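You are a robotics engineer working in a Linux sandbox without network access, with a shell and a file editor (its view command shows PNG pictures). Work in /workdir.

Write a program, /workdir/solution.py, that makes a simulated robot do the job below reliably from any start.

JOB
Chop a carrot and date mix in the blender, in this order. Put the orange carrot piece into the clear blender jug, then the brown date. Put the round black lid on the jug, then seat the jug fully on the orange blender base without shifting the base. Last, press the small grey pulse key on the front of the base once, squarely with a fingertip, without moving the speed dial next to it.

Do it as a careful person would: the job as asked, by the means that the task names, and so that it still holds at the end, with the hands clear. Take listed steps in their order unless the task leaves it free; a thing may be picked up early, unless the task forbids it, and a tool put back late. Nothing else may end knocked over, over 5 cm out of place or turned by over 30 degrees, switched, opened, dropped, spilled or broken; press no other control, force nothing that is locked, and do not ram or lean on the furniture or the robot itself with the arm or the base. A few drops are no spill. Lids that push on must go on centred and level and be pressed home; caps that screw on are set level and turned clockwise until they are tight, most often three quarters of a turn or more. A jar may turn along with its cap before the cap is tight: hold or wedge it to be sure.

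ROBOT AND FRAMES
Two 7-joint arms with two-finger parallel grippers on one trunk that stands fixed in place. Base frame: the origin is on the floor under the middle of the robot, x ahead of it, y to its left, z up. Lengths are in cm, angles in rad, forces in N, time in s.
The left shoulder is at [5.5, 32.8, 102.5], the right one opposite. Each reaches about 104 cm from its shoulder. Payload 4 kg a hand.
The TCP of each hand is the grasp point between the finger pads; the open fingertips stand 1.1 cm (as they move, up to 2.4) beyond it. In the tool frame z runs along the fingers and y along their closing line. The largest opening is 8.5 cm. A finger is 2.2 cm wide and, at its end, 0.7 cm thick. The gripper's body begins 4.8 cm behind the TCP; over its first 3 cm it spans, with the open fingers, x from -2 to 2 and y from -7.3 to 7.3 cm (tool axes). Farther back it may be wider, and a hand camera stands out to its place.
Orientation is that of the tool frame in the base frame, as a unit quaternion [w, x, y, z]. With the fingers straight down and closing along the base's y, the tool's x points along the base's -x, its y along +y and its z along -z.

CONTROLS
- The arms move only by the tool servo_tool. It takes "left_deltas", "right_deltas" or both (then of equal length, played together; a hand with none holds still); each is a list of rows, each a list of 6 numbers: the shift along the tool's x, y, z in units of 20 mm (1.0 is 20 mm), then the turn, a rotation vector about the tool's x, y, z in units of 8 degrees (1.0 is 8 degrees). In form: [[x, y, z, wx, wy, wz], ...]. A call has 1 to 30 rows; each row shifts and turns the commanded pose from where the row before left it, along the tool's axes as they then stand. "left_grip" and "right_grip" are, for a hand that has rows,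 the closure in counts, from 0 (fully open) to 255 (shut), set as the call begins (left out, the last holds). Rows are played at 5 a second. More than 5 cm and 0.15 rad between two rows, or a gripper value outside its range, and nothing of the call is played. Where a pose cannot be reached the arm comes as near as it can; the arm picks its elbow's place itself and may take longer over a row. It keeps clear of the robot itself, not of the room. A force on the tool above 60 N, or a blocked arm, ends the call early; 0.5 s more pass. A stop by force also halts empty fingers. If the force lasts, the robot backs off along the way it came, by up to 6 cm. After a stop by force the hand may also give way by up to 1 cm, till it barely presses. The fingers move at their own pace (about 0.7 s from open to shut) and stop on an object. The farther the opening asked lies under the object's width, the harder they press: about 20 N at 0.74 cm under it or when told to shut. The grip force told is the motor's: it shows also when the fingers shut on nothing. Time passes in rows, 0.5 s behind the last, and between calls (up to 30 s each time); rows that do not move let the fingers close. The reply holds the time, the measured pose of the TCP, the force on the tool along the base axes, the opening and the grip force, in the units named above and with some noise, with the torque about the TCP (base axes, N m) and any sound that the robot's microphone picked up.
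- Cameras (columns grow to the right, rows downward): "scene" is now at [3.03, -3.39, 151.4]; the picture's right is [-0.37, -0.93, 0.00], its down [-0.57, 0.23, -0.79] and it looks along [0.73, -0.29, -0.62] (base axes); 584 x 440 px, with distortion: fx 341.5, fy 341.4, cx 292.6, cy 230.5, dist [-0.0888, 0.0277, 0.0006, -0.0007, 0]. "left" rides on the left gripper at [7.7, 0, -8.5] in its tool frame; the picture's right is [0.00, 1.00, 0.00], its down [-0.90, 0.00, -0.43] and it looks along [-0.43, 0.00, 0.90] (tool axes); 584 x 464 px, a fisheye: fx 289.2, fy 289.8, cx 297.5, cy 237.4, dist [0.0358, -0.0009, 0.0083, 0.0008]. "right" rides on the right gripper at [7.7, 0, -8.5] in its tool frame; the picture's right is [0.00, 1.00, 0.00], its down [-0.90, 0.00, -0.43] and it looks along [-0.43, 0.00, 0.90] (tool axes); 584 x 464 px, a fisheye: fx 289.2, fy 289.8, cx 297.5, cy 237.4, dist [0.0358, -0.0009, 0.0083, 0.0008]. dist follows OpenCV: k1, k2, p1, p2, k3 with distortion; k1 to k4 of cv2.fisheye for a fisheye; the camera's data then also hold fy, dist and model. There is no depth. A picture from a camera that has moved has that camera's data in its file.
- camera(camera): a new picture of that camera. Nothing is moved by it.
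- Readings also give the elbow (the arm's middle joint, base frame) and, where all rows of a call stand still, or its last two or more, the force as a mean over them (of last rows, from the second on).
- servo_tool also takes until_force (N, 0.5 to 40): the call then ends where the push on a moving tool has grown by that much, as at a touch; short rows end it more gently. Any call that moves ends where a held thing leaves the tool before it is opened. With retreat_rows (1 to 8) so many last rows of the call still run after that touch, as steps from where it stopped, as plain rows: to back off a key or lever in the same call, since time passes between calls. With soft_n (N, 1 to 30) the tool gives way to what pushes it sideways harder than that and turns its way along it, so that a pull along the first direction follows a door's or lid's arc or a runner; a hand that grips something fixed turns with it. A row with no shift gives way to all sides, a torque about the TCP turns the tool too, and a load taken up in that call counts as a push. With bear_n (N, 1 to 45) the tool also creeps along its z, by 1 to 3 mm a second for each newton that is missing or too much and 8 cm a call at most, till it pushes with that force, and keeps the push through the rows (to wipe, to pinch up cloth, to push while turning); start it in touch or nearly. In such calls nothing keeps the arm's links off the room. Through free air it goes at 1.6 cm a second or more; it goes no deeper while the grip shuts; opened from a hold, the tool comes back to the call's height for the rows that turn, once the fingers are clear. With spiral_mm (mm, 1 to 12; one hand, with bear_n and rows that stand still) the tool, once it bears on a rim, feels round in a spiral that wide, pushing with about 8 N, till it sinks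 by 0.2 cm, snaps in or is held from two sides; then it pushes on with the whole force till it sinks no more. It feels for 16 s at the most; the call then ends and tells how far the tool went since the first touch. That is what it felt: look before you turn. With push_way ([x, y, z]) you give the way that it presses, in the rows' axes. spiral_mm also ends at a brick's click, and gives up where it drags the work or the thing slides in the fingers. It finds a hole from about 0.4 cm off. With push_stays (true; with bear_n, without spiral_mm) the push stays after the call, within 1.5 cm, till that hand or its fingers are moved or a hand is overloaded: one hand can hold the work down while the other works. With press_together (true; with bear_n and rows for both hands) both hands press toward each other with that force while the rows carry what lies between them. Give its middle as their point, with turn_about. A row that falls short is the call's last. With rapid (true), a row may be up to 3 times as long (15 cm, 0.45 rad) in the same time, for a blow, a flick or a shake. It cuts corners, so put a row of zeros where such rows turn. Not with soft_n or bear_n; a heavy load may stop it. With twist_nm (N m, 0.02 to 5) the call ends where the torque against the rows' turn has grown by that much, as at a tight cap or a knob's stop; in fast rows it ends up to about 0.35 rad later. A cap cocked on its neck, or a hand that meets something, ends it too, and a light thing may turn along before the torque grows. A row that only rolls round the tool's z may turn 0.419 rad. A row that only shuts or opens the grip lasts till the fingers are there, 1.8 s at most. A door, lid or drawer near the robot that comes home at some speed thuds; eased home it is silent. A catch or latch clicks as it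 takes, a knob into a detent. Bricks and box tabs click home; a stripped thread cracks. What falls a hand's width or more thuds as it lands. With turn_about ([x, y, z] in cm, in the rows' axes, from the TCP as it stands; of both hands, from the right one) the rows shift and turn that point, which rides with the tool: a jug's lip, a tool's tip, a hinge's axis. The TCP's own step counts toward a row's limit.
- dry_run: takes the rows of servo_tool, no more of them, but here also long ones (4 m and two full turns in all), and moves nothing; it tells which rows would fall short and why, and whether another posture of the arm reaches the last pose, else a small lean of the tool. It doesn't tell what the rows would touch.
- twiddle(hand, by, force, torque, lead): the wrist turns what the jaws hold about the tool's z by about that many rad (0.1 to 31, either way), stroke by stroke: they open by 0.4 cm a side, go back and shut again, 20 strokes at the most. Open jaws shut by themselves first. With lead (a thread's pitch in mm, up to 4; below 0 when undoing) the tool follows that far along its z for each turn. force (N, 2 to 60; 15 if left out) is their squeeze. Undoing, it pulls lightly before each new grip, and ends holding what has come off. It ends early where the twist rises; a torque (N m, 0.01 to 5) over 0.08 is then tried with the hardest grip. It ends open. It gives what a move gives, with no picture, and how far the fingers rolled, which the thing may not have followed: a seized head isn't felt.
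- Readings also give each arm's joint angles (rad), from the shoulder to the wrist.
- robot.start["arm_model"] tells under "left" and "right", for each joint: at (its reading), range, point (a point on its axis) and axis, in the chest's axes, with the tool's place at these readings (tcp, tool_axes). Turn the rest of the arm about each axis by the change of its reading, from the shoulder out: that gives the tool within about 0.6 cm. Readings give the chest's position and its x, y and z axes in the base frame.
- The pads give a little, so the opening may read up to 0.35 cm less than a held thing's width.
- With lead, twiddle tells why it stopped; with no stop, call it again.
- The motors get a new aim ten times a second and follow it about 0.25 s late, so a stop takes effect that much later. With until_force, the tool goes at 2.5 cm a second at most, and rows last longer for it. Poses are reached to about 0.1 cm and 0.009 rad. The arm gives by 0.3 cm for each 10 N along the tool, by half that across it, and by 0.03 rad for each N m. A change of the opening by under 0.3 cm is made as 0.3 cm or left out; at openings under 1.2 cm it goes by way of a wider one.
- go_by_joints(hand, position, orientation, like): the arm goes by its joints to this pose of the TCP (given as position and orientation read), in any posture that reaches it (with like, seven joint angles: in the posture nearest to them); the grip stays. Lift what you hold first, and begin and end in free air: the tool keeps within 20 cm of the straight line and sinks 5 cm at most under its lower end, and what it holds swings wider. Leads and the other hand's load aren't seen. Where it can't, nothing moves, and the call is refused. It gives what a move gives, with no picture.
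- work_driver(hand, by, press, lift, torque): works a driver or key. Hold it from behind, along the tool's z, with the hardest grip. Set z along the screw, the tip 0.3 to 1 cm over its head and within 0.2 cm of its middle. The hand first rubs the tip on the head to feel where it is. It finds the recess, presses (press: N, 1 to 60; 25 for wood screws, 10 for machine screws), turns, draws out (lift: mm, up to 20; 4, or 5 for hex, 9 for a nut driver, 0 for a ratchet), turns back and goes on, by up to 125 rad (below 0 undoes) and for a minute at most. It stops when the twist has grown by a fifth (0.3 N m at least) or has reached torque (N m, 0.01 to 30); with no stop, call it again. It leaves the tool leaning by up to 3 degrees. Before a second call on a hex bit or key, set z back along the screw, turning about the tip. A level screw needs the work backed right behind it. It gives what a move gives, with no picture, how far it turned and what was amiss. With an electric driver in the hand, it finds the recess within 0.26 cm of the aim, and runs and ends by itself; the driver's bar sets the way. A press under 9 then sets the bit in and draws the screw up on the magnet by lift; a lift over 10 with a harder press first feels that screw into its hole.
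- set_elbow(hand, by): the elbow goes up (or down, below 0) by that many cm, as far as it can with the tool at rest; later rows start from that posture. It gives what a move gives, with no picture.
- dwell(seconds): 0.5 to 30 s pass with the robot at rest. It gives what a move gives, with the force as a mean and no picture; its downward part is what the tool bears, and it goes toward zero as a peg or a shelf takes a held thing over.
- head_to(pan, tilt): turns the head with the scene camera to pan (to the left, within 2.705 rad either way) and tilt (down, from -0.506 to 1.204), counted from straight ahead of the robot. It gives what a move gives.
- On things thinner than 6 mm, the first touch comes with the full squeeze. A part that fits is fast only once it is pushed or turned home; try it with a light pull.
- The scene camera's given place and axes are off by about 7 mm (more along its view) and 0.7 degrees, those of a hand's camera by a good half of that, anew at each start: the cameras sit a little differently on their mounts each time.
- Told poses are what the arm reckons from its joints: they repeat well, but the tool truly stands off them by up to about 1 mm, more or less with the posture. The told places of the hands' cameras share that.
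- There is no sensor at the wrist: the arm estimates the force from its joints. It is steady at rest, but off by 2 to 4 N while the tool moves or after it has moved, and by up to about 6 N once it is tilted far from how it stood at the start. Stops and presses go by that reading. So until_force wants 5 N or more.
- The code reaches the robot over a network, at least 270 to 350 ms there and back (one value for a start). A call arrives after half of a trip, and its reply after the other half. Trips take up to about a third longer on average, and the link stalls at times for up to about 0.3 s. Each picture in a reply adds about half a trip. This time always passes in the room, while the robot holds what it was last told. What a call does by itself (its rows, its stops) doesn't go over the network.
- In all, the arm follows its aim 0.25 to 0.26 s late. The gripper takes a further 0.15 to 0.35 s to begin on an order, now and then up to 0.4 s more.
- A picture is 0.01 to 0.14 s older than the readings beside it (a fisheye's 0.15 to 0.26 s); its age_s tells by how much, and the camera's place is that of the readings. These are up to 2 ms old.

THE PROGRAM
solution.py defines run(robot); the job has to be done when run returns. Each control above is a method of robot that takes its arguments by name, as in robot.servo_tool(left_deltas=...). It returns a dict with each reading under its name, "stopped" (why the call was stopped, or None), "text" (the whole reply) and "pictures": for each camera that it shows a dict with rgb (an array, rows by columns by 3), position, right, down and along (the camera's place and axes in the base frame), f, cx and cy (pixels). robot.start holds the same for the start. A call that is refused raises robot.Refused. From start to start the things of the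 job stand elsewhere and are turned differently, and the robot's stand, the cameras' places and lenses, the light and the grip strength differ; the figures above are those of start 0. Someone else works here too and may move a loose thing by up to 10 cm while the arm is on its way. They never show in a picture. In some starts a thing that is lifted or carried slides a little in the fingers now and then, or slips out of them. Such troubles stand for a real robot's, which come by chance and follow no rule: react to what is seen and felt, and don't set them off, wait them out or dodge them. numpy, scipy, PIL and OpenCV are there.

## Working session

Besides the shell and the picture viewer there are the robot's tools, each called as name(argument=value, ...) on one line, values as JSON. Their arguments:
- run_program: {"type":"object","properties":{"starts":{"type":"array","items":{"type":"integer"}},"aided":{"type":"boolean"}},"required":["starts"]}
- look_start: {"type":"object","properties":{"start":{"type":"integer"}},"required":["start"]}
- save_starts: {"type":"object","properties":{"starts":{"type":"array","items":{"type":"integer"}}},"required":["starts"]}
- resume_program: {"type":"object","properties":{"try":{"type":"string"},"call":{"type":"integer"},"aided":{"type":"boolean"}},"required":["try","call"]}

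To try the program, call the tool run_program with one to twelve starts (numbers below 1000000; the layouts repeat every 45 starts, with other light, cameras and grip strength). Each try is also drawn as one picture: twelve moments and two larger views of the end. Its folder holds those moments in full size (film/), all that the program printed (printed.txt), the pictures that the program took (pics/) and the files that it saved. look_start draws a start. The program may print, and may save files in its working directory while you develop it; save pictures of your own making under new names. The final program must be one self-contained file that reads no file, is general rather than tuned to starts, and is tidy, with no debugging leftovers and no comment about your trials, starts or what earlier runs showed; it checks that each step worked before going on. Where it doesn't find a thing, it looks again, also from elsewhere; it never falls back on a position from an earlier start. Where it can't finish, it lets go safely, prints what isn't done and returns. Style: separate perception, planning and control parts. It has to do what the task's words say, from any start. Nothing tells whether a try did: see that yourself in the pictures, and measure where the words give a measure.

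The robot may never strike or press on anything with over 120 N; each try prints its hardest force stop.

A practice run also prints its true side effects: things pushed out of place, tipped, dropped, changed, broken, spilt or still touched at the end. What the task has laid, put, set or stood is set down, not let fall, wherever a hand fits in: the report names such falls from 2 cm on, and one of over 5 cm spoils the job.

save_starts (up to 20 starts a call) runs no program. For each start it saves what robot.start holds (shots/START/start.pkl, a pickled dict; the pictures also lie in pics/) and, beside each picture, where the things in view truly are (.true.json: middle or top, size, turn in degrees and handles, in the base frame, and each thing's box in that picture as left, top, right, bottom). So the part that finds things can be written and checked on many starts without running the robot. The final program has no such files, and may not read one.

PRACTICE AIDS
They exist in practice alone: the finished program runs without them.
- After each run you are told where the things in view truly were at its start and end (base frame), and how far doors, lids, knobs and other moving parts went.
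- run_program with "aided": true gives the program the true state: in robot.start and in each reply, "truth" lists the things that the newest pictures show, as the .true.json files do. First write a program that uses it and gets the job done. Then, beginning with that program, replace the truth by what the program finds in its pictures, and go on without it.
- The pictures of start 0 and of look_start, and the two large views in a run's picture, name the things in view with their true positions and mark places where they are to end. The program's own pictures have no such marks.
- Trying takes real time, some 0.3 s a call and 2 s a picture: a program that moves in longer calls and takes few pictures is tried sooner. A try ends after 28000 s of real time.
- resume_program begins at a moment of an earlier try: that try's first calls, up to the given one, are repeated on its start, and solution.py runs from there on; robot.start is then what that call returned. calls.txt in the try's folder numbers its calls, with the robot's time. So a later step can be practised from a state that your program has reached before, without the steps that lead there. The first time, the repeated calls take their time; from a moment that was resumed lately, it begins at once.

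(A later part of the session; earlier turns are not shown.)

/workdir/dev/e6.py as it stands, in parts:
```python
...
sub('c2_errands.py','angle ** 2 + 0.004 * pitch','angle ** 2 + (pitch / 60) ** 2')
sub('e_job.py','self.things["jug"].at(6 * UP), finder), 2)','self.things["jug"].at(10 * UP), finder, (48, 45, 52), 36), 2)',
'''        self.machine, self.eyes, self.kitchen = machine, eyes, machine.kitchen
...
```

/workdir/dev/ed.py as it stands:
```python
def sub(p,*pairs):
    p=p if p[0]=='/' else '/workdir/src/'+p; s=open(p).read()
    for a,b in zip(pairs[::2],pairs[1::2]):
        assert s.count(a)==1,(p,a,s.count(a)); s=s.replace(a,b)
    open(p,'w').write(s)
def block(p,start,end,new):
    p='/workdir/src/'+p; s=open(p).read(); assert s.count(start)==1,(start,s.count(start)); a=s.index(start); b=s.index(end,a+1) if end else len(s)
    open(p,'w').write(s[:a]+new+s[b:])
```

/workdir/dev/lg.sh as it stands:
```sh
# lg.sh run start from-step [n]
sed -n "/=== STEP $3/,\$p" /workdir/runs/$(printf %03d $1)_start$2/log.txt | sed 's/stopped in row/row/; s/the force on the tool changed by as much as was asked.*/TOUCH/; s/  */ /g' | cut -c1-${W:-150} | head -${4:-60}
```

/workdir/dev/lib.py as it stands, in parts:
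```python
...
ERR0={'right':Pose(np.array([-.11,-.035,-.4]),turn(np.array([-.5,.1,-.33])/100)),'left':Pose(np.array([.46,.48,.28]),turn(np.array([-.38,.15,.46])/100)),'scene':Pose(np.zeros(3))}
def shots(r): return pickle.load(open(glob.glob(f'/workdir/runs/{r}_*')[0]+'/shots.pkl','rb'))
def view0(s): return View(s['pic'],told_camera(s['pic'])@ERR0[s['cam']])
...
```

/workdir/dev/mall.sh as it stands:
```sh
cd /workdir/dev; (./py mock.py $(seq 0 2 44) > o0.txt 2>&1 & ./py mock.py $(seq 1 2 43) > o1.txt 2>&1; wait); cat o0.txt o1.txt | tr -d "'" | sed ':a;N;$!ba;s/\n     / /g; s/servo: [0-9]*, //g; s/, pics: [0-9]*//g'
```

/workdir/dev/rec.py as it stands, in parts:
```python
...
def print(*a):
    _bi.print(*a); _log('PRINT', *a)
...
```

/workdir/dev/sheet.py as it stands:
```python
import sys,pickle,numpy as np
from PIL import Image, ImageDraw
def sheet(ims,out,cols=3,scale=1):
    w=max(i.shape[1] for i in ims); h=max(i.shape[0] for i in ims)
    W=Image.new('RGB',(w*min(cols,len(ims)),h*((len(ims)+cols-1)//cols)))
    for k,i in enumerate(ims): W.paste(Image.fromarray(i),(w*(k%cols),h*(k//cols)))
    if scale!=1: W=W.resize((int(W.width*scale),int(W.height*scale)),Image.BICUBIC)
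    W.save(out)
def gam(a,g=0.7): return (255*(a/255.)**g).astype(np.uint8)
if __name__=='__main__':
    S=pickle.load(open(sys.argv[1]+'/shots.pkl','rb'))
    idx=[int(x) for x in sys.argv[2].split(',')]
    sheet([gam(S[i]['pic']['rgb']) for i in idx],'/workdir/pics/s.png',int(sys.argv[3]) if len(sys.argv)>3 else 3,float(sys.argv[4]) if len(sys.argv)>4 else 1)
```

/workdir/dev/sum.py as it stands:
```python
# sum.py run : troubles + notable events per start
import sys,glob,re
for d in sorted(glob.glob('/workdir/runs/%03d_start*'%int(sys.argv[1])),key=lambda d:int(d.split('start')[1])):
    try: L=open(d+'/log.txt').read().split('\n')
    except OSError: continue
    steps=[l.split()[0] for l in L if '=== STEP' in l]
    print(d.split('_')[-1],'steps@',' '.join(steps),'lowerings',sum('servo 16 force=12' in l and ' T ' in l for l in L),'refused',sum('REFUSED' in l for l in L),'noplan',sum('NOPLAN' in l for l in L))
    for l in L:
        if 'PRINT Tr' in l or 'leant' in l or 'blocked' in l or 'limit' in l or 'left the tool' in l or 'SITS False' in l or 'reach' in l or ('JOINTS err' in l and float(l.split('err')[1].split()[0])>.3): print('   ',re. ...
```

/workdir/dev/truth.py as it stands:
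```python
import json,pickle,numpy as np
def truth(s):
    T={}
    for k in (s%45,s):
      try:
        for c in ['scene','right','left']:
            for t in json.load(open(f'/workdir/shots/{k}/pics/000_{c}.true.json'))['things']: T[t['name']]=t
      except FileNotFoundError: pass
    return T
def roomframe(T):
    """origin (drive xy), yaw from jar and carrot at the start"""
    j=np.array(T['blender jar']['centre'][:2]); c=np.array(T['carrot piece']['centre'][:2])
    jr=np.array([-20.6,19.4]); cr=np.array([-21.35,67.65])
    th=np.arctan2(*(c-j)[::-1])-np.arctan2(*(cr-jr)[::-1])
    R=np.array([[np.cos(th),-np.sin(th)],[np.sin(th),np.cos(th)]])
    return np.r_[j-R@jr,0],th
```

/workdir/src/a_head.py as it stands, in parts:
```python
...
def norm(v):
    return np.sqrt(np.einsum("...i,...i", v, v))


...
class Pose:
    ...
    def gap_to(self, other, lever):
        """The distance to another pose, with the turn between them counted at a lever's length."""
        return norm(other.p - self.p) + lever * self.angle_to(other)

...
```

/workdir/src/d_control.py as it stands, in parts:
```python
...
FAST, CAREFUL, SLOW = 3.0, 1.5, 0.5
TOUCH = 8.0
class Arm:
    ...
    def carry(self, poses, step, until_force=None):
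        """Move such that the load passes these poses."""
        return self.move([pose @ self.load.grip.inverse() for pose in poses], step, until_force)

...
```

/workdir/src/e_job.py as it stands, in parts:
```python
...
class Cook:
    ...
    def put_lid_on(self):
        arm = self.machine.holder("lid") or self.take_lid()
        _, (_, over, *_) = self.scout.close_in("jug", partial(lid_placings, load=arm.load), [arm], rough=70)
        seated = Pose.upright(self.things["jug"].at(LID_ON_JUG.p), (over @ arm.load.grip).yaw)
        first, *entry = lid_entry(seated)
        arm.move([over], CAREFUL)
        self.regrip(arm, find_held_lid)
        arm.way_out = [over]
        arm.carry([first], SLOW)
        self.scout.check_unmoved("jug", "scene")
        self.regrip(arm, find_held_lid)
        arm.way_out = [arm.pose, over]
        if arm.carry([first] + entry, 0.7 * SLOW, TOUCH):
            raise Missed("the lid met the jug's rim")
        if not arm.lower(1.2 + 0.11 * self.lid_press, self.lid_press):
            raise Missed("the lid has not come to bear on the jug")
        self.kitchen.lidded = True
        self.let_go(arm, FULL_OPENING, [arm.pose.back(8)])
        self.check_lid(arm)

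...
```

run_program(starts=[98,146,192,239,287,336,384,435,482,531,579,626], aided=true)

```text
start 98: the program ran to its end; ended at 309 s after 129 calls; force stops 0; side effects: none; picture: runs/029_start98/film.png
truly, at the start (base frame, cm): carrot piece middle [56.2, 11.8, 86.3], turned -174.0 degrees; blender jar middle [61.7, -36.2, 97.5], turned 141.0 degrees; date middle [64.9, 6.1, 85.8], turned -55.0 degrees; blender lid middle [60.9, -12.6, 87.5], turned -174.0 degrees; blender jar mouth top [63.1, -34.5, 109.9], turned 141.0 degrees; blender drive top [84.1, -53.5, 101.5], turned -84.0 degrees; blender speed dial middle [72.8, -52.4, 95.7], turned to 0.0 degrees (shut 0.0, open 100.0); blender beater middle [63.1, -34.5, 88.0], turned to -0.0 degrees (shut 0.0, open 360.0); faceted water tumbler middle [63.9, 50.7, 93.8], turned -174.0 degrees; 20 litre water bottle middle [13.5, -66.5, 111.0], turned -174.0 degrees; faceted water tumbler middle [73.0, 46.4, 93.8], turned -174.0 degrees; 10 litre water bottle middle [35.5, -75.4, 108.0], turned -174.0 degrees; faceted water tumbler middle [65.2, 60.6, 93.8], turned -174.0 degrees; juicer switch middle [76.6, -29.3, 91.5], turned to -0.0 degrees (shut 0.0, open 44.0)
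truly, at the end (base frame, cm): carrot piece middle [82.9, -50.9, 105.0], turned -74.0 degrees; blender jar middle [82.6, -55.3, 114.0], turned 142.0 degrees; date middle [80.5, -54.9, 104.2], turned 114.0 degrees; blender lid middle [84.0, -53.5, 127.8], turned -153.0 degrees; blender jar mouth top [84.0, -53.5, 126.5], turned 142.0 degrees; blender drive top [84.1, -53.5, 101.5], turned -84.0 degrees; blender pulse key middle [74.0, -58.5, 96.4], slid to -0.0 (shut 0.0, open 0.4); blender speed dial middle [72.8, -52.4, 95.7], turned to 0.0 degrees (shut 0.0, open 100.0); juicer switch middle [76.6, -29.3, 91.5], turned to -0.0 degrees (shut 0.0, open 44.0); centrifugal juicer middle [81.5, -20.3, 102.9], turned -84.0 degrees; blender beater middle [84.0, -53.5, 104.5], turned to 6018.8 degrees (shut 0.0, open 360.0); steel table spoon middle [77.3, -0.9, 94.1], turned 78.0 degrees; faceted water tumbler middle [63.9, 50.7, 93.8], turned -174.0 degrees; blender middle [84.0, -53.5, 93.9], turned -84.0 degrees; steel table spoon middle [73.0, 3.7, 94.1], turned 6.0 degrees; steel table spoon middle [82.8, 1.6, 94.0], turned 150.0 degrees
truly, parts that move: blender speed dial turns from 0 (shut) to 100 (open) degrees: 0 at the start, 0 to 0 on the way, 0 at the end; blender beater turns from 0 (shut) to 360 (open) degrees: -0 at the start, -10.3 to 6019.5 on the way, 6018.8 at the end; juicer switch turns from 0 (shut) to 44 (open) degrees: -0 at the start, -0 to -0 on the way, -0 at the end; tin low cupboard door turns from 0 (shut) to 100 (open) degrees: 0 at the start, 0 to 0 on the way, 0 at the end; blender pulse key slides from 0 (shut) to 4 (open) mm: -0 at the start, -0 to 4 on the way, -0 at the end
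Trouble: the fingers missed the lid.
Done.
t 308 real 781 cpu 32 pics 34

start 146: the program ran to its end; ended at 386 s after 160 calls; force stops 0; side effects: none; picture: runs/029_start146/film.png
truly, at the start (base frame, cm): carrot piece middle [61.4, 2.1, 86.3], turned 175.0 degrees; blender jar middle [57.9, -46.0, 97.5], turned 130.0 degrees; date middle [55.4, -7.9, 85.8], turned -66.0 degrees; blender lid middle [61.6, -22.7, 87.5], turned 175.0 degrees; blender drive top [76.7, -67.2, 101.5], turned -95.0 degrees; blender beater middle [59.7, -44.6, 88.0], turned to -0.0 degrees (shut 0.0, open 360.0); juicer switch middle [73.9, -42.0, 91.5], turned to -0.0 degrees (shut 0.0, open 44.0); faceted water tumbler middle [76.2, 39.0, 93.8], turned 175.0 degrees
truly, at the end (base frame, cm): carrot piece middle [78.6, -65.7, 105.7], turned -94.0 degrees; blender jar middle [74.2, -68.0, 114.0], turned 109.0 degrees; date middle [77.5, -63.6, 104.3], turned -7.0 degrees; blender lid middle [76.4, -67.2, 127.8], turned 145.0 degrees; blender drive top [76.7, -67.2, 101.5], turned -95.0 degrees; blender pulse key middle [65.9, -70.2, 96.4], slid to -0.0 (shut 0.0, open 0.4); blender speed dial middle [65.8, -64.0, 95.7], turned to 0.0 degrees (shut 0.0, open 100.0); blender beater middle [76.4, -67.2, 104.5], turned to 2918.2 degrees (shut 0.0, open 360.0); small pail middle [67.9, -87.5, 103.0], turned 175.0 degrees; 10 litre water bottle middle [24.9, -79.7, 108.0], turned 175.0 degrees; blender middle [76.6, -67.2, 93.9], turned -95.0 degrees; milk powder tin middle [67.9, -87.5, 90.7], turned -135.0 degrees; faceted water tumbler middle [76.2, 39.0, 93.8], turned 175.0 degrees; blue-rimmed plate middle [50.9, -103.4, 94.6], turned -166.0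 degrees; round platter middle [51.6, -105.4, 97.4], turned -165.0 degrees; juicer switch middle [73.9, -42.0, 91.5], turned to -0.0 degrees (shut 0.0, open 44.0)
truly, parts that move: blender beater turns from 0 (shut) to 360 (open) degrees: -0 at the start, -5.2 to 2922.4 on the way, 2918.2 at the end; juicer switch turns from 0 (shut) to 44 (open) degrees: -0 at the start, -0 to -0 on the way, -0 at the end; blender speed dial turns from 0 (shut) to 100 (open) degrees: 0 at the start, 0 to 0 on the way, 0 at the end; blender pulse key slides from 0 (shut) to 4 (open) mm: -0 at the start, -0 to 4 on the way, -0 at the end; tin low cupboard door turns from 0 (shut) to 100 (open) degrees: 0 at the start, 0 to 0 on the way, 0 at the end
Trouble: the lid met the jug's rim.
Done.
t 386 real 896 cpu 32 pics 42

start 192: the program ran to its end; ended at 314 s after 128 calls; force stops 0; side effects: none; picture: runs/029_start192/film.png
truly, at the start (base frame, cm): carrot piece middle [55.6, 6.1, 86.3], turned -179.0 degrees; blender jar middle [57.6, -42.1, 97.5], turned 136.0 degrees; date middle [51.9, -5.8, 85.8], turned -107.0 degrees; blender lid middle [58.6, -18.5, 87.5], turned -179.0 degrees; blender jar mouth top [59.1, -40.5, 109.9], turned 136.0 degrees; blender beater middle [59.1, -40.5, 88.0], turned to -0.0 degrees (shut 0.0, open 360.0); faceted water tumbler middle [66.1, 44.4, 93.8], turned -179.0 degrees; faceted water tumbler middle [68.1, 54.2, 93.8], turned -179.0 degrees; juicer switch middle [73.0, -36.3, 91.5], turned to -0.0 degrees (shut 0.0, open 44.0); faceted water tumbler middle [74.8, 39.5, 93.8], turned -179.0 degrees
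truly, at the end (base frame, cm): carrot piece middle [78.6, -57.8, 105.0], turned -96.0 degrees; blender jar middle [76.4, -61.6, 114.0], turned 117.0 degrees; date middle [80.9, -62.1, 104.5], turned -74.0 degrees; blender lid middle [78.6, -60.5, 127.8], turned 165.0 degrees; blender drive top [78.6, -61.0, 101.5], turned -89.0 degrees; blender pulse key middle [68.3, -65.3, 96.4], slid to -0.0 (shut 0.0, open 0.4); blender speed dial middle [67.5, -59.1, 95.7], turned to 0.0 degrees (shut 0.0, open 100.0); blender beater middle [78.5, -60.5, 104.5], turned to 86.7 degrees (shut 0.0, open 360.0); 10 litre water bottle middle [28.6, -79.3, 108.0], turned -179.0 degrees; small pail middle [72.2, -82.2, 103.0], turned -179.0 degrees; faceted water tumbler middle [66.1, 44.4, 93.8], turned -179.0 degrees; blender middle [78.5, -61.0, 93.9], turned -89.0 degrees; faceted water tumbler middle [68.1, 54.2, 93.8], turned -179.0 degrees; milk powder tin middle [72.2, -82.2, 90.7], turned -129.0 degrees; faceted water tumbler middle [74.8, 39.5, 93.8], turned -179.0 degrees; juicer switch middle [73.0, -36.3, 91.5], turned to -0.0 degrees (shut 0.0, open 44.0)
truly, parts that move: blender beater turns from 0 (shut) to 360 (open) degrees: -0 at the start, -0 to 86.9 on the way, 86.7 at the end; juicer switch turns from 0 (shut) to 44 (open) degrees: -0 at the start, -0 to -0 on the way, -0 at the end; blender speed dial turns from 0 (shut) to 100 (open) degrees: 0 at the start, 0 to 0 on the way, 0 at the end; blender pulse key slides from 0 (shut) to 4 (open) mm: -0 at the start, -0 to 4 on the way, -0 at the end; end high cupboard door turns from 0 (shut) to 100 (open) degrees: 0 at the start, 0 to 0 on the way, 0 at the end
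Done.
t 313 real 766 cpu 24 pics 31

start 239: the program ran to its end; ended at 281 s after 114 calls; force stops 0; side effects: none; picture: runs/029_start239/film.png
truly, at the start (base frame, cm): carrot piece middle [58.8, 11.7, 86.3], turned -174.0 degrees; blender jar middle [64.8, -36.2, 97.5], turned 141.0 degrees; date middle [64.2, 22.8, 85.8], turned 99.0 degrees; blender lid middle [60.9, -12.7, 87.5], turned 6.0 degrees; blender jar mouth top [66.2, -34.5, 109.9], turned 141.0 degrees; blender drive top [87.3, -53.3, 101.5], turned -84.0 degrees; blender pulse key middle [77.3, -58.4, 96.4], slid to -0.0 (shut 0.0, open 0.4); blender speed dial middle [76.0, -52.3, 95.7], turned to 0.0 degrees (shut 0.0, open 100.0); faceted water tumbler middle [66.1, 50.7, 93.8], turned -174.0 degrees; blender beater middle [66.2, -34.5, 88.0], turned to -0.0 degrees (shut 0.0, open 360.0); 20 litre water bottle middle [16.9, -67.0, 111.0], turned -174.0 degrees; 10 litre water bottle middle [39.0, -75.6, 108.0], turned -174.0 degrees; faceted water tumbler middle [75.2, 46.5, 93.8], turned -174.0 degrees; faceted water tumbler middle [67.3, 60.6, 93.8], turned -174.0 degrees
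truly, at the end (base frame, cm): carrot piece middle [89.1, -51.2, 105.0], turned -138.0 degrees; blender jar middle [86.0, -55.0, 114.0], turned 146.0 degrees; date middle [86.1, -49.4, 104.5], turned 39.0 degrees; blender lid middle [87.4, -53.1, 127.9], turned 10.0 degrees; blender jar mouth top [87.3, -53.1, 126.5], turned 146.0 degrees; blender drive top [87.3, -53.3, 101.5], turned -84.0 degrees; blender pulse key middle [77.3, -58.4, 96.4], slid to -0.0 (shut 0.0, open 0.4); blender speed dial middle [76.0, -52.3, 95.7], turned to 0.0 degrees (shut 0.0, open 100.0); juicer switch middle [79.7, -29.1, 91.5], turned to -0.0 degrees (shut 0.0, open 44.0); blender beater middle [87.3, -53.1, 104.5], turned to 13142.9 degrees (shut 0.0, open 360.0); centrifugal juicer middle [84.4, -20.1, 102.9], turned -84.0 degrees; blender middle [87.2, -53.3, 93.9], turned -84.0 degrees; faceted water tumbler middle [66.1, 50.7, 93.8], turned -174.0 degrees; faceted water tumbler middle [75.2, 46.5, 93.8], turned -174.0 degrees; small pail middle [82.6, -74.9, 103.0], turned -174.0 degrees; steel table spoon middle [80.0, -0.8, 94.1], turned 78.0 degrees
truly, parts that move: blender pulse key slides from 0 (shut) to 4 (open) mm: -0 at the start, -0 to 4 on the way, -0 at the end; blender speed dial turns from 0 (shut) to 100 (open) degrees: 0 at the start, 0 to 0 on the way, 0 at the end; blender beater turns from 0 (shut) to 360 (open) degrees: -0 at the start, -0 to 13142.9 on the way, 13142.9 at the end; juicer switch turns from 0 (shut) to 44 (open) degrees: -0 at the start, -0 to -0 on the way, -0 at the end; end high cupboard door turns from 0 (shut) to 100 (open) degrees: 0 at the start, 0 to 0 on the way, 0 at the end
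Done.
t 280 real 673 cpu 26 pics 28

start 287: the program ran to its end; ended at 341 s after 135 calls; force stops 0; side effects: none; picture: runs/029_start287/film.png
truly, at the start (base frame, cm): carrot piece middle [57.1, 4.2, 86.3], turned 177.0 degrees; blender jar middle [55.2, -44.0, 97.5], turned 132.0 degrees; date middle [53.6, -7.5, 85.8], turned -9.0 degrees; blender lid middle [58.1, -20.6, 87.5], turned 177.0 degrees; blender jar mouth top [56.9, -42.5, 109.9], turned 132.0 degrees; blender beater middle [56.9, -42.5, 88.0], turned to -0.0 degrees (shut 0.0, open 360.0); faceted water tumbler middle [70.7, 41.5, 93.8], turned 177.0 degrees; juicer switch middle [71.1, -39.4, 91.5], turned to -0.0 degrees (shut 0.0, open 44.0); faceted water tumbler middle [73.5, 51.1, 93.8], turned 177.0 degrees
truly, at the end (base frame, cm): carrot piece middle [72.9, -66.7, 105.0], turned -137.0 degrees; blender jar middle [72.7, -65.5, 114.0], turned 107.0 degrees; date middle [78.6, -65.9, 104.3], turned 61.0 degrees; blender lid middle [75.0, -64.8, 127.9], turned 142.0 degrees; blender drive top [74.7, -64.5, 101.5], turned -93.0 degrees; blender pulse key middle [64.0, -68.0, 96.4], slid to -0.0 (shut 0.0, open 0.4); blender speed dial middle [63.7, -61.7, 95.7], turned to 0.0 degrees (shut 0.0, open 100.0); blender beater middle [74.8, -64.8, 104.5], turned to 4190.8 degrees (shut 0.0, open 360.0); juicer switch middle [71.1, -39.4, 91.5], turned to -0.0 degrees (shut 0.0, open 44.0); blender middle [74.6, -64.5, 93.9], turned -93.0 degrees; faceted water tumbler middle [70.7, 41.5, 93.8], turned 177.0 degrees; small pail middle [66.6, -85.1, 103.0], turned 177.0 degrees; centrifugal juicer middle [77.3, -31.3, 102.9], turned -93.0 degrees; 10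 litre water bottle middle [23.4, -78.8, 108.0], turned 177.0 degrees; faceted water tumbler middle [73.5, 51.1, 93.8], turned 177.0 degrees
truly, parts that move: blender beater turns from 0 (shut) to 360 (open) degrees: -0 at the start, -0.4 to 4196.1 on the way, 4190.8 at the end; juicer switch turns from 0 (shut) to 44 (open) degrees: -0 at the start, -0 to -0 on the way, -0 at the end; blender speed dial turns from 0 (shut) to 100 (open) degrees: 0 at the start, 0 to 0 on the way, 0 at the end; blender pulse key slides from 0 (shut) to 4 (open) mm: -0 at the start, -0 to 4 on the way, -0 at the end; tin low cupboard door turns from 0 (shut) to 100 (open) degrees: 0 at the start, 0 to 0 on the way, 0 at the end
Done.
t 341 real 833 cpu 31 pics 36

start 336: the program ran to its end; ended at 316 s after 130 calls; force stops 0; side effects: none; picture: runs/029_start336/film.png
truly, at the start (base frame, cm): carrot piece middle [54.7, 2.9, 86.3], turned -180.0 degrees; blender jar middle [55.7, -45.4, 97.5], turned 135.0 degrees; date middle [68.0, 7.2, 85.8], turned 57.0 degrees; blender lid middle [57.2, -21.8, 87.5], turned -180.0 degrees; blender pulse key middle [65.9, -68.8, 96.4], slid to -0.0 (shut 0.0, open 0.4); blender speed dial middle [65.2, -62.6, 95.7], turned to 0.0 degrees (shut 0.0, open 100.0); blender beater middle [57.3, -43.8, 88.0], turned to -0.0 degrees (shut 0.0, open 360.0); juicer switch middle [71.2, -39.9, 91.5], turned to -0.0 degrees (shut 0.0, open 44.0); centrifugal juicer middle [76.9, -31.4, 102.9], turned -90.0 degrees; faceted water tumbler middle [66.1, 40.9, 93.8], turned -180.0 degrees; steel table spoon middle [74.5, -11.7, 94.1], turned 72.0 degrees; steel table spoon middle [70.7, -6.7, 94.1], turned 0.0 degrees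; faceted water tumbler middle [68.3, 50.7, 93.8], turned -180.0 degrees; faceted water tumbler middle [74.7, 35.8, 93.8], turned -180.0 degrees; steel table spoon middle [80.3, -9.7, 94.0], turned 144.0 degrees; steel table spoon middle [74.5, -1.7, 94.1], turned -72.0 degrees
truly, at the end (base frame, cm): carrot piece middle [77.6, -66.3, 105.1], turned 152.0 degrees; blender jar middle [74.2, -65.5, 114.0], turned 116.0 degrees; date middle [79.9, -63.3, 104.2], turned 111.0 degrees; blender lid middle [76.4, -64.5, 127.8], turned 164.0 degrees; blender drive top [76.4, -64.7, 101.5], turned -90.0 degrees; blender pulse key middle [65.9, -68.8, 96.4], slid to -0.0 (shut 0.0, open 0.4); blender speed dial middle [65.2, -62.6, 95.7], turned to 0.0 degrees (shut 0.0, open 100.0); blender beater middle [76.2, -64.6, 104.5], turned to 13633.9 degrees (shut 0.0, open 360.0); small pail middle [69.5, -85.7, 103.0], turned -180.0 degrees; faceted water tumbler middle [66.1, 40.9, 93.8], turned -180.0 degrees; 10 litre water bottle middle [25.9, -81.9, 108.0], turned -180.0 degrees; blender middle [76.3, -64.7, 93.9], turned -90.0 degrees; faceted water tumbler middle [68.3, 50.7, 93.8], turned -180.0 degrees; faceted water tumbler middle [74.7, 35.8, 93.8], turned -180.0 degrees; milk powder tin middle [69.5, -85.7, 90.7], turned -130.0 degrees; juicer switch middle [71.2, -39.9, 91.5], turned to -0.0 degrees (shut 0.0, open 44.0)
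truly, parts that move: blender pulse key slides from 0 (shut) to 4 (open) mm: -0 at the start, -0 to 4 on the way, -0 at the end; blender speed dial turns from 0 (shut) to 100 (open) degrees: 0 at the start, 0 to 0 on the way, 0 at the end; blender beater turns from 0 (shut) to 360 (open) degrees: -0 at the start, -0 to 13633.9 on the way, 13633.9 at the end; juicer switch turns from 0 (shut) to 44 (open) degrees: -0 at the start, -0 to -0 on the way, -0 at the end; tin low cupboard door turns from 0 (shut) to 100 (open) degrees: 0 at the start, 0 to 0 on the way, 0 at the end
Done.
t 315 real 765 cpu 27 pics 33

start 384: the program ran to its end; ended at 270 s after 115 calls; force stops 0; side effects: none; picture: runs/029_start384/film.png
truly, at the start (base frame, cm): carrot piece middle [60.2, 4.3, 86.3], turned -178.0 degrees; blender jar middle [62.7, -43.9, 97.5], turned 137.0 degrees; date middle [58.5, 12.1, 85.8], turned 85.0 degrees; blender lid middle [63.5, -20.3, 87.5], turned -178.0 degrees; blender jar mouth top [64.2, -42.3, 109.9], turned 137.0 degrees; blender speed dial middle [72.8, -60.8, 95.7], turned to 0.0 degrees (shut 0.0, open 100.0); blender beater middle [64.2, -42.3, 88.0], turned to -0.0 degrees (shut 0.0, open 360.0); faceted water tumbler middle [70.4, 42.7, 93.8], turned -178.0 degrees; faceted water tumbler middle [72.3, 52.5, 93.8], turned -178.0 degrees
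truly, at the end (base frame, cm): carrot piece middle [83.0, -60.1, 105.0], turned -73.0 degrees; blender jar middle [82.5, -64.4, 114.0], turned 139.0 degrees; date middle [85.1, -65.5, 104.5], turned -27.0 degrees; blender lid middle [84.1, -62.6, 127.8], turned -172.0 degrees; blender jar mouth top [83.9, -62.7, 126.5], turned 139.0 degrees; blender drive top [84.0, -62.6, 101.5], turned -88.0 degrees; blender pulse key middle [73.6, -67.0, 96.4], slid to -0.0 (shut 0.0, open 0.4); blender speed dial middle [72.8, -60.8, 95.7], turned to 0.0 degrees (shut 0.0, open 100.0); juicer switch middle [78.1, -37.9, 91.5], turned to -0.0 degrees (shut 0.0, open 44.0); centrifugal juicer middle [83.5, -29.3, 102.9], turned -88.0 degrees; blender beater middle [83.9, -62.7, 104.5], turned to 86.3 degrees (shut 0.0, open 360.0); steel table spoon middle [76.5, -4.8, 94.1], turned 2.0 degrees; blender middle [83.9, -62.6, 93.9], turned -88.0 degrees; steel table spoon middle [86.2, -7.5, 94.0], turned 146.0 degrees; centrifugal juicer plug middle [102.1, -18.9, 114.0], turned -88.0 degrees; faceted water tumbler middle [70.4, 42.7, 93.8], turned -178.0 degrees
truly, parts that move: blender speed dial turns from 0 (shut) to 100 (open) degrees: 0 at the start, 0 to 0 on the way, 0 at the end; blender beater turns from 0 (shut) to 360 (open) degrees: -0 at the start, -0 to 86.9 on the way, 86.3 at the end; juicer switch turns from 0 (shut) to 44 (open) degrees: -0 at the start, -0 to -0 on the way, -0 at the end; blender pulse key slides from 0 (shut) to 4 (open) mm: -0 at the start, -0 to 4 on the way, -0 at the end; tin low cupboard door turns from 0 (shut) to 100 (open) degrees: 0 at the start, 0 to 0 on the way, 0 at the end
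Done.
t 269 real 654 cpu 24 pics 30

start 435: the program ran to its end; ended at 286 s after 123 calls; force stops 0; side effects: none; picture: runs/029_start435/film.png
truly, at the start (base frame, cm): carrot piece middle [62.9, 7.9, 86.3], turned -179.0 degrees; blender jar middle [64.8, -40.4, 97.5], turned 136.0 degrees; date middle [58.6, -1.4, 85.8], turned 52.0 degrees; blender lid middle [65.8, -16.8, 87.5], turned -179.0 degrees; blender jar mouth top [66.3, -38.8, 109.9], turned 136.0 degrees; blender drive top [85.8, -59.3, 101.5], turned -89.0 degrees; blender speed dial middle [74.6, -57.4, 95.7], turned to 0.0 degrees (shut 0.0, open 100.0); blender beater middle [66.3, -38.8, 88.0], turned to -0.0 degrees (shut 0.0, open 360.0); 20 litre water bottle middle [14.4, -66.9, 111.0], turned -179.0 degrees; faceted water tumbler middle [73.6, 46.1, 93.8], turned -179.0 degrees; 10 litre water bottle middle [35.7, -77.4, 108.0], turned -179.0 degrees
truly, at the end (base frame, cm): carrot piece middle [84.9, -56.8, 105.7], turned 105.0 degrees; blender jar middle [84.2, -61.2, 114.0], turned 137.0 degrees; date middle [82.4, -57.7, 104.2], turned 60.0 degrees; blender lid middle [85.7, -59.4, 127.8], turned 168.0 degrees; blender jar mouth top [85.8, -59.5, 126.5], turned 137.0 degrees; blender pulse key middle [75.4, -63.6, 96.4], slid to -0.0 (shut 0.0, open 0.4); blender speed dial middle [74.6, -57.4, 95.7], turned to 0.0 degrees (shut 0.0, open 100.0); blender beater middle [85.8, -59.5, 104.5], turned to 7998.9 degrees (shut 0.0, open 360.0); juicer switch middle [80.2, -34.6, 91.5], turned to -0.0 degrees (shut 0.0, open 44.0); blender middle [85.7, -59.3, 93.9], turned -89.0 degrees; centrifugal juicer middle [85.8, -26.0, 102.9], turned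 -89.0 degrees; faceted water tumbler middle [73.6, 46.1, 93.8], turned -179.0 degrees; 10 litre water bottle middle [35.7, -77.4, 108.0], turned -179.0 degrees; small pail middle [79.2, -80.5, 103.0], turned -179.0 degrees
truly, parts that move: blender speed dial turns from 0 (shut) to 100 (open) degrees: 0 at the start, 0 to 0 on the way, 0 at the end; blender beater turns from 0 (shut) to 360 (open) degrees: -0 at the start, -0 to 7999.4 on the way, 7998.9 at the end; juicer switch turns from 0 (shut) to 44 (open) degrees: -0 at the start, -0 to -0 on the way, -0 at the end; tin low cupboard door turns from 0 (shut) to 100 (open) degrees: 0 at the start, 0 to 0 on the way, 0 at the end; blender pulse key slides from 0 (shut) to 4 (open) mm: -0 at the start, -0 to 4 on the way, -0 at the end; end high cupboard door turns from 0 (shut) to 100 (open) degrees: 0 at the start, 0 to 0 on the way, 0 at the end
Done.
t 286 real 714 cpu 28 pics 34

start 482: the program ran to its end; ended at 301 s after 124 calls; force stops 0; side effects: none; picture: runs/029_start482/film.png
truly, at the start (base frame, cm): carrot piece middle [33.8, 50.8, 86.3], turned -133.0 degrees; blender jar middle [69.9, 18.7, 97.5], turned -178.0 degrees; date middle [38.6, 57.8, 85.8], turned -163.0 degrees; blender lid middle [53.6, 35.8, 87.5], turned -133.0 degrees; blender jar mouth top [69.8, 20.9, 109.9], turned -178.0 degrees; blender drive top [98.1, 20.7, 101.5], turned -43.0 degrees; blender speed dial middle [88.9, 14.0, 95.7], turned to 0.0 degrees (shut 0.0, open 100.0); lid middle [38.2, -44.4, 117.3], turned -103.0 degrees; 20 litre water bottle middle [54.1, -36.0, 111.0], turned -133.0 degrees; dish liquid bottle middle [38.2, -44.4, 102.9], turned -103.0 degrees;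 faceted water tumbler middle [13.7, 85.0, 93.8], turned -133.0 degrees; faceted water tumbler middle [23.2, 87.8, 93.8], turned -133.0 degrees; steel table spoon middle [50.6, 62.1, 94.1], turned -25.0 degrees; faceted water tumbler middle [8.0, 93.3, 93.8], turned -133.0 degrees; steel table spoon middle [51.8, 56.0, 94.1], turned 47.0 degrees; faceted water tumbler middle [23.5, 97.8, 93.8], turned -133.0 degrees
truly, at the end (base frame, cm): carrot piece middle [96.0, 19.0, 105.0], turned 41.0 degrees; blender jar middle [96.9, 18.7, 114.0], turned 145.0 degrees; date middle [100.7, 18.0, 104.3], turned 38.0 degrees; blender lid middle [98.3, 20.7, 127.8], turned -175.0 degrees; blender jar mouth top [98.2, 20.6, 126.5], turned 145.0 degrees; blender drive top [98.1, 20.7, 101.5], turned -43.0 degrees; blender pulse key middle [93.9, 10.3, 96.4], slid to -0.0 (shut 0.0, open 0.4); blender speed dial middle [88.9, 14.0, 95.7], turned to 0.0 degrees (shut 0.0, open 100.0); blender beater middle [98.2, 20.6, 104.5], turned to 1.4 degrees (shut 0.0, open 360.0); 10 litre water bottle middle [76.4, -28.0, 108.0], turned -133.0 degrees; juicer switch middle [76.4, 33.8, 91.5], turned to -0.0 degrees (shut 0.0, open 44.0); blender middle [98.0, 20.6, 93.9], turned -43.0 degrees; centrifugal juicer middle [74.0, 43.8, 102.9], turned -43.0 degrees; small pail middle [108.8, 1.3, 103.0], turned -133.0 degrees; milk powder tin middle [108.8, 1.3, 90.7], turned -83.0 degrees; centrifugal juicer plug middle [79.8, 64.3, 114.0], turned -43.0 degrees
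truly, parts that move: blender speed dial turns from 0 (shut) to 100 (open) degrees: 0 at the start, 0 to 0 on the way, 0 at the end; juicer switch turns from 0 (shut) to 44 (open) degrees: -0 at the start, -0 to -0 on the way, -0 at the end; blender beater turns from 0 (shut) to 360 (open) degrees: -0 at the start, -83.2 to 6.5 on the way, 1.4 at the end; blender pulse key slides from 0 (shut) to 4 (open) mm: -0 at the start, -0 to 4 on the way, -0 at the end
Done.
t 300 real 779 cpu 32 pics 35

start 531: the program ran to its end; ended at 268 s after 112 calls; force stops 0; side effects: none; picture: runs/029_start531/film.png
truly, at the start (base frame, cm): carrot piece middle [31.2, 50.0, 86.3], turned -131.0 degrees; blender jar middle [68.0, 18.7, 97.5], turned -176.0 degrees; date middle [21.0, 55.1, 85.8], turned -104.0 degrees; blender lid middle [51.3, 35.5, 87.5], turned -131.0 degrees; blender jar mouth top [67.9, 21.0, 109.9], turned -176.0 degrees; blender drive top [96.2, 21.4, 101.5], turned -41.0 degrees; blender pulse key middle [92.3, 10.9, 96.4], slid to -0.0 (shut 0.0, open 0.4); blender speed dial middle [87.2, 14.5, 95.7], turned to 0.0 degrees (shut 0.0, open 100.0); lid middle [37.8, -45.1, 117.3], turned -101.0 degrees; 20 litre water bottle middle [53.5, -36.3, 111.0], turned -131.0 degrees; dish liquid bottle middle [37.8, -45.1, 102.9], turned -101.0 degrees; steel table spoon middle [49.0, 55.6, 94.1], turned 49.0 degrees; steel table spoon middle [47.8, 61.7, 94.1], turned -23.0 degrees; cutlery basket middle [52.6, 59.7, 91.5], turned -131.0 degrees; steel table spoon middle [57.6, 60.8, 94.0], turned -167.0 degrees; steel table spoon middle [53.1, 64.8, 94.0], turned -95.0 degrees
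truly, at the end (base frame, cm): carrot piece middle [94.0, 19.3, 105.6], turned 43.0 degrees; blender jar middle [95.1, 19.3, 114.0], turned 161.0 degrees; date middle [96.6, 17.7, 104.1], turned -165.0 degrees; blender lid middle [96.0, 21.5, 127.8], turned -175.0 degrees; blender drive top [96.2, 21.4, 101.5], turned -41.0 degrees; blender pulse key middle [92.3, 10.9, 96.4], slid to -0.0 (shut 0.0, open 0.4); blender speed dial middle [87.2, 14.5, 95.7], turned to 0.0 degrees (shut 0.0, open 100.0); lid middle [37.8, -45.1, 117.3], turned -101.0 degrees; 20 litre water bottle middle [53.5, -36.3, 111.0], turned -131.0 degrees; dish liquid bottle middle [37.8, -45.1, 102.9], turned -101.0 degrees; juicer switch middle [74.2, 34.0, 91.5], turned to -0.0 degrees (shut 0.0, open 44.0); blender middle [96.1, 21.3, 93.9], turned -41.0 degrees; 10 litre water bottle middle [75.6, -27.8, 108.0], turned -131.0 degrees; small pail middle [107.3, 2.3, 103.0], turned -131.0 degrees; centrifugal juicer middle [71.6, 43.9, 102.9], turned -41.0 degrees; milk powder tin middle [107.3, 2.3, 90.7], turned -81.0 degrees
truly, parts that move: blender pulse key slides from 0 (shut) to 4 (open) mm: -0 at the start, -0 to 4 on the way, -0 at the end; blender speed dial turns from 0 (shut) to 100 (open) degrees: 0 at the start, 0 to 0 on the way, 0 at the end; juicer switch turns from 0 (shut) to 44 (open) degrees: -0 at the start, -0 to -0 on the way, -0 at the end; blender beater turns from 0 (shut) to 360 (open) degrees: -0 at the start, -16 to 6665.6 on the way, 6662.1 at the end
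Done.
t 268 real 692 cpu 22 pics 28

start 579: the program ran to its end; ended at 289 s after 115 calls; force stops 0; side effects: none; picture: runs/029_start579/film.png
truly, at the start (base frame, cm): carrot piece middle [60.5, 9.0, 86.3], turned -176.0 degrees; blender jar middle [64.9, -39.1, 97.5], turned 139.0 degrees; date middle [68.1, 4.9, 85.8], turned 105.0 degrees; blender lid middle [64.7, -15.5, 87.5], turned -176.0 degrees; blender jar mouth top [66.4, -37.4, 109.9], turned 139.0 degrees; blender drive top [87.0, -56.9, 101.5], turned -86.0 degrees; blender speed dial middle [75.7, -55.6, 95.7], turned to 0.0 degrees (shut 0.0, open 100.0); blender beater middle [66.4, -37.4, 88.0], turned to -0.0 degrees (shut 0.0, open 360.0); faceted water tumbler middle [69.1, 47.7, 93.8], turned -176.0 degrees; 20 litre water bottle middle [16.1, -68.3, 111.0], turned -176.0 degrees; faceted water tumbler middle [70.6, 57.6, 93.8], turned -176.0 degrees
truly, at the end (base frame, cm): carrot piece middle [89.9, -57.7, 105.0], turned -9.0 degrees; blender jar middle [85.7, -59.0, 114.0], turned 140.0 degrees; date middle [86.5, -53.6, 104.5], turned 19.0 degrees; blender lid middle [87.3, -57.2, 127.8], turned 167.0 degrees; blender drive top [87.0, -56.9, 101.5], turned -86.0 degrees; blender pulse key middle [76.8, -61.7, 96.4], slid to -0.0 (shut 0.0, open 0.4); blender speed dial middle [75.7, -55.6, 95.7], turned to 0.0 degrees (shut 0.0, open 100.0); blender beater middle [87.1, -57.3, 104.5], turned to 12746.7 degrees (shut 0.0, open 360.0); 10 litre water bottle middle [37.9, -77.7, 108.0], turned -176.0 degrees; small pail middle [81.6, -78.4, 103.0], turned -176.0 degrees; blender middle [86.9, -56.9, 93.9], turned -86.0 degrees; faceted water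 tumbler middle [69.1, 47.7, 93.8], turned -176.0 degrees; milk powder tin middle [81.6, -78.4, 90.7], turned -126.0 degrees; juicer switch middle [80.1, -32.5, 91.5], turned to -0.0 degrees (shut 0.0, open 44.0)
truly, parts that move: blender speed dial turns from 0 (shut) to 100 (open) degrees: 0 at the start, 0 to 0 on the way, 0 at the end; blender beater turns from 0 (shut) to 360 (open) degrees: -0 at the start, -48.8 to 12746.7 on the way, 12746.7 at the end; juicer switch turns from 0 (shut) to 44 (open) degrees: -0 at the start, -0 to -0 on the way, -0 at the end; tin low cupboard door turns from 0 (shut) to 100 (open) degrees: 0 at the start, 0 to 0 on the way, 0 at the end; blender pulse key slides from 0 (shut) to 4 (open) mm: -0 at the start, -0 to 4 on the way, -0 at the end
Done.
t 288 real 694 cpu 30 pics 29

start 626: the program ran to its end; ended at 319 s after 126 calls; force stops 0; side effects: none; picture: runs/029_start626/film.png
truly, at the start (base frame, cm): carrot piece middle [60.1, -0.4, 86.3], turned 174.0 degrees; blender jar middle [55.7, -48.5, 97.5], turned 129.0 degrees; date middle [70.7, 4.7, 85.8], turned -83.0 degrees; blender lid middle [59.8, -25.2, 87.5], turned 174.0 degrees; blender pulse key middle [63.2, -72.8, 96.4], slid to -0.0 (shut 0.0, open 0.4); blender speed dial middle [63.2, -66.6, 95.7], turned to 0.0 degrees (shut 0.0, open 100.0); blender beater middle [57.4, -47.1, 88.0], turned to -0.0 degrees (shut 0.0, open 360.0); juicer switch middle [71.8, -44.7, 91.5], turned to -0.0 degrees (shut 0.0, open 44.0); faceted water tumbler middle [75.7, 36.1, 93.8], turned 174.0 degrees
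truly, at the end (base frame, cm): carrot piece middle [71.2, -70.1, 105.7], turned -176.0 degrees; blender jar middle [71.7, -70.4, 114.0], turned 106.0 degrees; date middle [71.7, -73.0, 104.2], turned -47.0 degrees; blender lid middle [73.9, -69.9, 127.8], turned 141.0 degrees; blender drive top [74.1, -70.0, 101.5], turned -96.0 degrees; blender pulse key middle [63.2, -72.8, 96.4], slid to -0.0 (shut 0.0, open 0.4); blender speed dial middle [63.2, -66.6, 95.7], turned to 0.0 degrees (shut 0.0, open 100.0); blender beater middle [73.9, -69.8, 104.5], turned to 4147.7 degrees (shut 0.0, open 360.0); small pail middle [64.8, -90.1, 103.0], turned 174.0 degrees; 10 litre water bottle middle [22.0, -81.4, 108.0], turned 174.0 degrees; blender middle [74.0, -70.0, 93.9], turned -96.0 degrees; milk powder tin middle [64.8, -90.1, 90.7], turned -136.0 degrees; faceted water tumbler middle [75.7, 36.1, 93.8], turned 174.0 degrees
truly, parts that move: blender pulse key slides from 0 (shut) to 4 (open) mm: -0 at the start, -0 to 4 on the way, -0 at the end; blender speed dial turns from 0 (shut) to 100 (open) degrees: 0 at the start, 0 to 0 on the way, 0 at the end; blender beater turns from 0 (shut) to 360 (open) degrees: -0 at the start, -48.4 to 4150.2 on the way, 4147.7 at the end; juicer switch turns from 0 (shut) to 44 (open) degrees: -0 at the start, -0 to -0 on the way, -0 at the end; tin low cupboard door turns from 0 (shut) to 100 (open) degrees: 0 at the start, 0 to 0 on the way, 0 at the end
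Done.
t 318 real 763 cpu 26 pics 31
```

```bash
cd /workdir; rm -rf dev/src_026; cp -r src dev/src_029; python dev/sum.py 29; grep -c "heard: click" runs/029_*/log.txt | cut -d: -f2 | tr '\n' ' '; W=140 sh dev/lg.sh 29 146 put_lid_on 60 | tail -n 50
```

```text
start98 steps@ 0 6 48 96 170 263 297 lowerings 1 refused 0 noplan 0
     123 PRINT Trouble: the fingers missed the lid.
start146 steps@ 0 16 66 130 211 339 375 lowerings 1 refused 2 noplan 0
     178 PRINT Trouble: the lid met the jug's rim.
start192 steps@ 0 11 59 98 145 261 303 lowerings 1 refused 1 noplan 0
start239 steps@ 0 6 55 94 146 241 272 lowerings 1 refused 1 noplan 0
start287 steps@ 0 17 66 116 167 291 331 lowerings 1 refused 0 noplan 0
start336 steps@ 0 5 43 97 149 270 304 lowerings 1 refused 0 noplan 0
start384 steps@ 0 11 52 88 134 227 260 lowerings 1 refused 0 noplan 0
start435 steps@ 0 6 59 108 154 243 278 lowerings 1 refused 0 noplan 0
start482 steps@ 0 6 50 110 166 253 295 lowerings 1 refused 0 noplan 0
     261 R JOINTS err 0.31 q [0.68 0.02 0.09 1.52 0.02 1.45 2.42] [-66. 22.3 29.9] F [3.6 1.3 0.3] w 0.0
start531 steps@ 0 5 47 90 141 227 260 lowerings 1 refused 0 noplan 0
start579 steps@ 0 6 48 99 148 244 277 lowerings 1 refused 0 noplan 0
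start626 steps@ 0 12 53 93 145 272 307 lowerings 1 refused 0 noplan 0
1 1 1 1 1 1 1 1 1 1 1 1  153 R servo 7 _grip=255 [-18.9 43.2 5.6] F [ 0.8 0.7 -2.1] w 5.85
 155 R servo 5 [-18.9 43.2 10.5] F [ 0.6 0.3 -4.8] w 5.85
 155 plan R cost 0.52 (0.07) lead 3 route None yaw -24 pitch 72 [ 0.31 0.68 -0.43 0.45 0.57 1.86 -0.93]
 157 R servo 8 [-18.9 43.3 29.6] F [ 2.9 0.3 -2.2] w 5.85
 160 R servo 7 [-17.5 50.2 35.2] F [ 0. 0.5 -2.4] w 5.85
 160 PIC 21 right eye [-13.4 47.8 45.8]
 160 see 21 r jug s0.81 n125 err [-0.04 -0. -0.1 ] -0deg
 167 R servo 21 [-19.1 21.1 35.3] F [ 0.9 2.1 -2.4] w 5.48
 167 PIC 22 right eye [-15. 18.9 45.9]
 167 HELD 22 find_held_lid s0.83 n38 err [-0.17 0.03 0.12] tilt 1.2/2
 170 R servo 9 [-19.3 21.3 33.6] F [ 0.6 -0.9 -1.3] w 5.48
 170 PIC 23 scene eye [-79.1 56.7 66.5]
 170 see 23 s jug s0.77 n143 err [ 0.13 0.02 -0.08] 1deg
 170 PIC 24 right eye [-16.6 19.7 44.8]
 170 HELD 24 find_held_lid s0.79 n38 err [-0.2 0.09 0.08] tilt 9.5/7
 177 R servo 24 force=8.0 [-19.2 21.3 30.9] F [-2.4 1.3 3.3] w 5.25
 178 R servo 3 force=8.0 [-19.2 21.2 30.9] F [-0.5 1.7 -0.5] w 5.25 !! row 3 (right hand): TOUCH
 178 PRINT Trouble: the lid met the jug's rim.
 181 R servo 7 [-19.1 21.2 35.2] F [-1.2 1.9 -3.3] w 5.11
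 181 plan R cost 1.11 (0.07) lead 3 route None yaw -25 pitch 73 [ 0.34 0.73 -0.4 0.32 0.58 1.94 -0.89]
 183 R servo 7 [-18.4 35.8 36. ] F [ 0.1 -0.1 -1.9] w 5.11
 186 R servo 7 [-17.6 50.4 36. ] F [ 1.1 -0.6 -3. ] w 5.11
 186 PIC 25 right eye [-13.3 48. 46.6]
 186 see 25 r jug s0.82 n128 err [-0.11 -0.01 -0.1 ] -0deg
 192 R servo 21 [-19.3 21.1 36. ] F [-0.9 1.3 -2.7] w 5.11
 192 PIC 26 right eye [-15. 18.7 46.6]
 192 HELD 26 find_held_lid s0.81 n38 err [-0.18 0.29 0.19] tilt 2.5/8
 196 R servo 12 [-19.4 21.2 34.4] F [ 3.1 1.1 -1.7] w 5.11
 196 PIC 27 scene eye [-79.1 56.7 66.5]
 196 see 27 s jug s0.80 n143 err [ 0.14 0.01 -0.09] 1deg
 196 PIC 28 right eye [-17.3 19.8 45.7]
 196 HELD 28 find_held_lid s0.74 n38 err [-0.19 0.19 0.04] tilt 8.6/5
 204 R servo 25 force=8.0 [-19.4 21.3 31.2] F [-1.3 0.2 -0.6] w 5.07
 206 R servo 20 force=12.0 [-19.4 21.2 31.1] F [-0.5 2.1 0.5] w 5.07 !! row 8 (right hand): TOUCH
 209 R servo 7 _grip=0 [-19.4 21.2 31. ] F [-0.2 1.3 -2.5] w 8.51
 211 R servo 7 [-21.9 22.6 38.6] F [ 1.1 1.1 -3.2] w 8.51
 211 PIC 29 right eye [-18.1 20.7 49.4]
 211 SITS True [ 0.08 -0.16 0.18] tilt 0.4 [('blender lid', [59.8, -44.7, 111.3], 0), ('blender jar mouth', [59.8, -44.6, 109.9], None), ('b
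 211 === STEP seat_jug
 211 plan R cost 0.35 (0.07) lead 3 route None yaw -25 pitch 50 [-0.86 0.62 -0.92 1.11 0.82 1.01 2.59]
 215 R servo 9 [-18.2 17.7 38.5] F [ 1. 1. -1.4] w 8.51
 218 R servo 9 [-14.1 12.1 38.6] F [-0.7 -0.1 -2.6] w 8.51
 220 R servo 9 [-9.9 6.5 38.5] F [ 0.1 0.9 -2.5] w 8.51
 223 R servo 8 [-7.8 3.7 29.8] F [ 0.2 1.2 -0.8] w 8.51
 223 PIC 30 right eye [-18. 8.9 31.6]
 223 see 30 r base s0.68 n151 err [-0.03 -0.07 -0.07] 0deg
 227 R servo 7 _grip=135 [-7.7 3.7 29.7] F [ 0.5 1.4 -0.9] w 4.03
 227 plan R cost 1.11 (0.84) lead 3 route None yaw 44 pitch 55 [-1.46 0.44 -0.9 1.5 -0.27 1.21 1.41]
 230 R servo 9 [-16. 6.1 29.8] F [ 1.1 1.4 -0.5] w 4.03
 233 R servo 8 [-24.2 8.4 29.7] F [ 3.3 0.2 -2.6] w 4.03
```

```bash
cd /workdir/dev && cat > t28.py <<'EOF'
# which things were moved by the other worker
from lib import *
for d in sorted(glob.glob('../runs/0%s_*'%sys.argv[1])):
    try: D=pickle.load(open(d+'/shots.pkl','rb'))
    except OSError: continue
    out=[]
    for n,short in (('carrot piece','carrot'),('date','date'),('blender lid','lid'),('blender jar','jug'),('blender','base')):
        last=None
        for s in D:
            if short not in s['loose'] or (short=='jug' and s['step'] in('pulse',)): break
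            if n in s['T']:
                p=np.array(s['T'][n]['centre'])
                if last is not None and norm(p-last)>2.5: out.append('%s %.0f@%s%d'%(short,norm(p-last),s['step'][:5],s['t']))
                last=p
    print(d[8:].replace('_start',':'),*out,end=' | ')
EOF
./py t28.py '[12][0-9]'
```

```text
Traceback (most recent call last):
  File "/workdir/dev/t28.py", line 10, in <module>
    if short not in s['loose'] or (short=='jug' and s['step'] in('pulse',)): break
                    ~^^^^^^^^^
KeyError: 'loose'
```

```bash
cd /workdir/dev && ./py t28.py '1[89]'; ./py t28.py '2[0-69]'
```

```text
018:1 | 018:2 lid 8@date86 | 019:0 | 019:1 | 019:2 | 019:26 | 020:0 | 020:1 | 020:2 lid 7@put_l108 | 020:26 | 021:1 | 021:2 | 022:0 lid 3@put_l153 jug 8@carro25 | 022:1 | 022:15 | 022:26 | 022:4 | 022:6 base 4@seat_263 | 025:0 lid 6@put_l133 | 025:1 lid 6@put_l106 | 025:15 | 025:19 jug 7@carro14 | 025:33 | 025:42 | 025:44 | 025:6 | 026:1 | 026:10 lid 3@put_l126 | 026:19 | 026:26 | 026:27 | 026:3 lid 9@put_l124 | 026:31 lid 8@put_l109 | 026:35 | 026:43 | 026:5 | 026:7 lid 9@put_l142 | 026:9 | 029:146 | 029:192 | 029:239 | 029:287 | 029:336 | 029:384 | 029:435 | 029:482 lid 9@put_l117 | 029:531 | 029:579 | 029:626 | 029:98 lid 7@put_l128 | 
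```

```bash
cd /workdir/dev && cat > /tmp/e.py <<'EOF'
from ed import *
sub('e_job.py','''        if arm.carry([first] + entry, 0.7 * SLOW, TOUCH):
''','''        if arm.carry([first] + entry, 0.7 * SLOW, TOUCH) and (arm.pose @ arm.load.grip).gap_to(seated, 8) > 1.0:
''')
EOF
./py /tmp/e.py; cd ..; MOVE=jug sh dev/mall.sh > /tmp/m.txt; grep -c Done /tmp/m.txt; cat dev/o0.txt dev/o1.txt | python -c "
import sys,re
t=sys.stdin.read()
for b in re.split(r'\n(?=\d+ -?\d+ )',t):
    g=re.search(r'gap \((\S+),',b); w=re.findall(r'\[([\d., ]+)\]\s*$',b)
    if 'Trouble' in b or not g or float(g[1])<1.0 or max(map(float,w[0].split(',')))>3.6: print(re.sub(r'\s+',' ',re.sub(r'\{.*?\}','',b))[:260])
"
```

```text
43
 moved jug [-20.89 14.94] -153Traceback (most recent call last):
  File "<string>", line 6, in <module>
    if 'Trouble' in b or not g or float(g[1])<1.0 or max(map(float,w[0].split(',')))>3.6: print(re.sub(r'\s+',' ',re.sub(r'\{.*?\}','',b))[:260])
                                                                   ~^^^
IndexError: list index out of range
```

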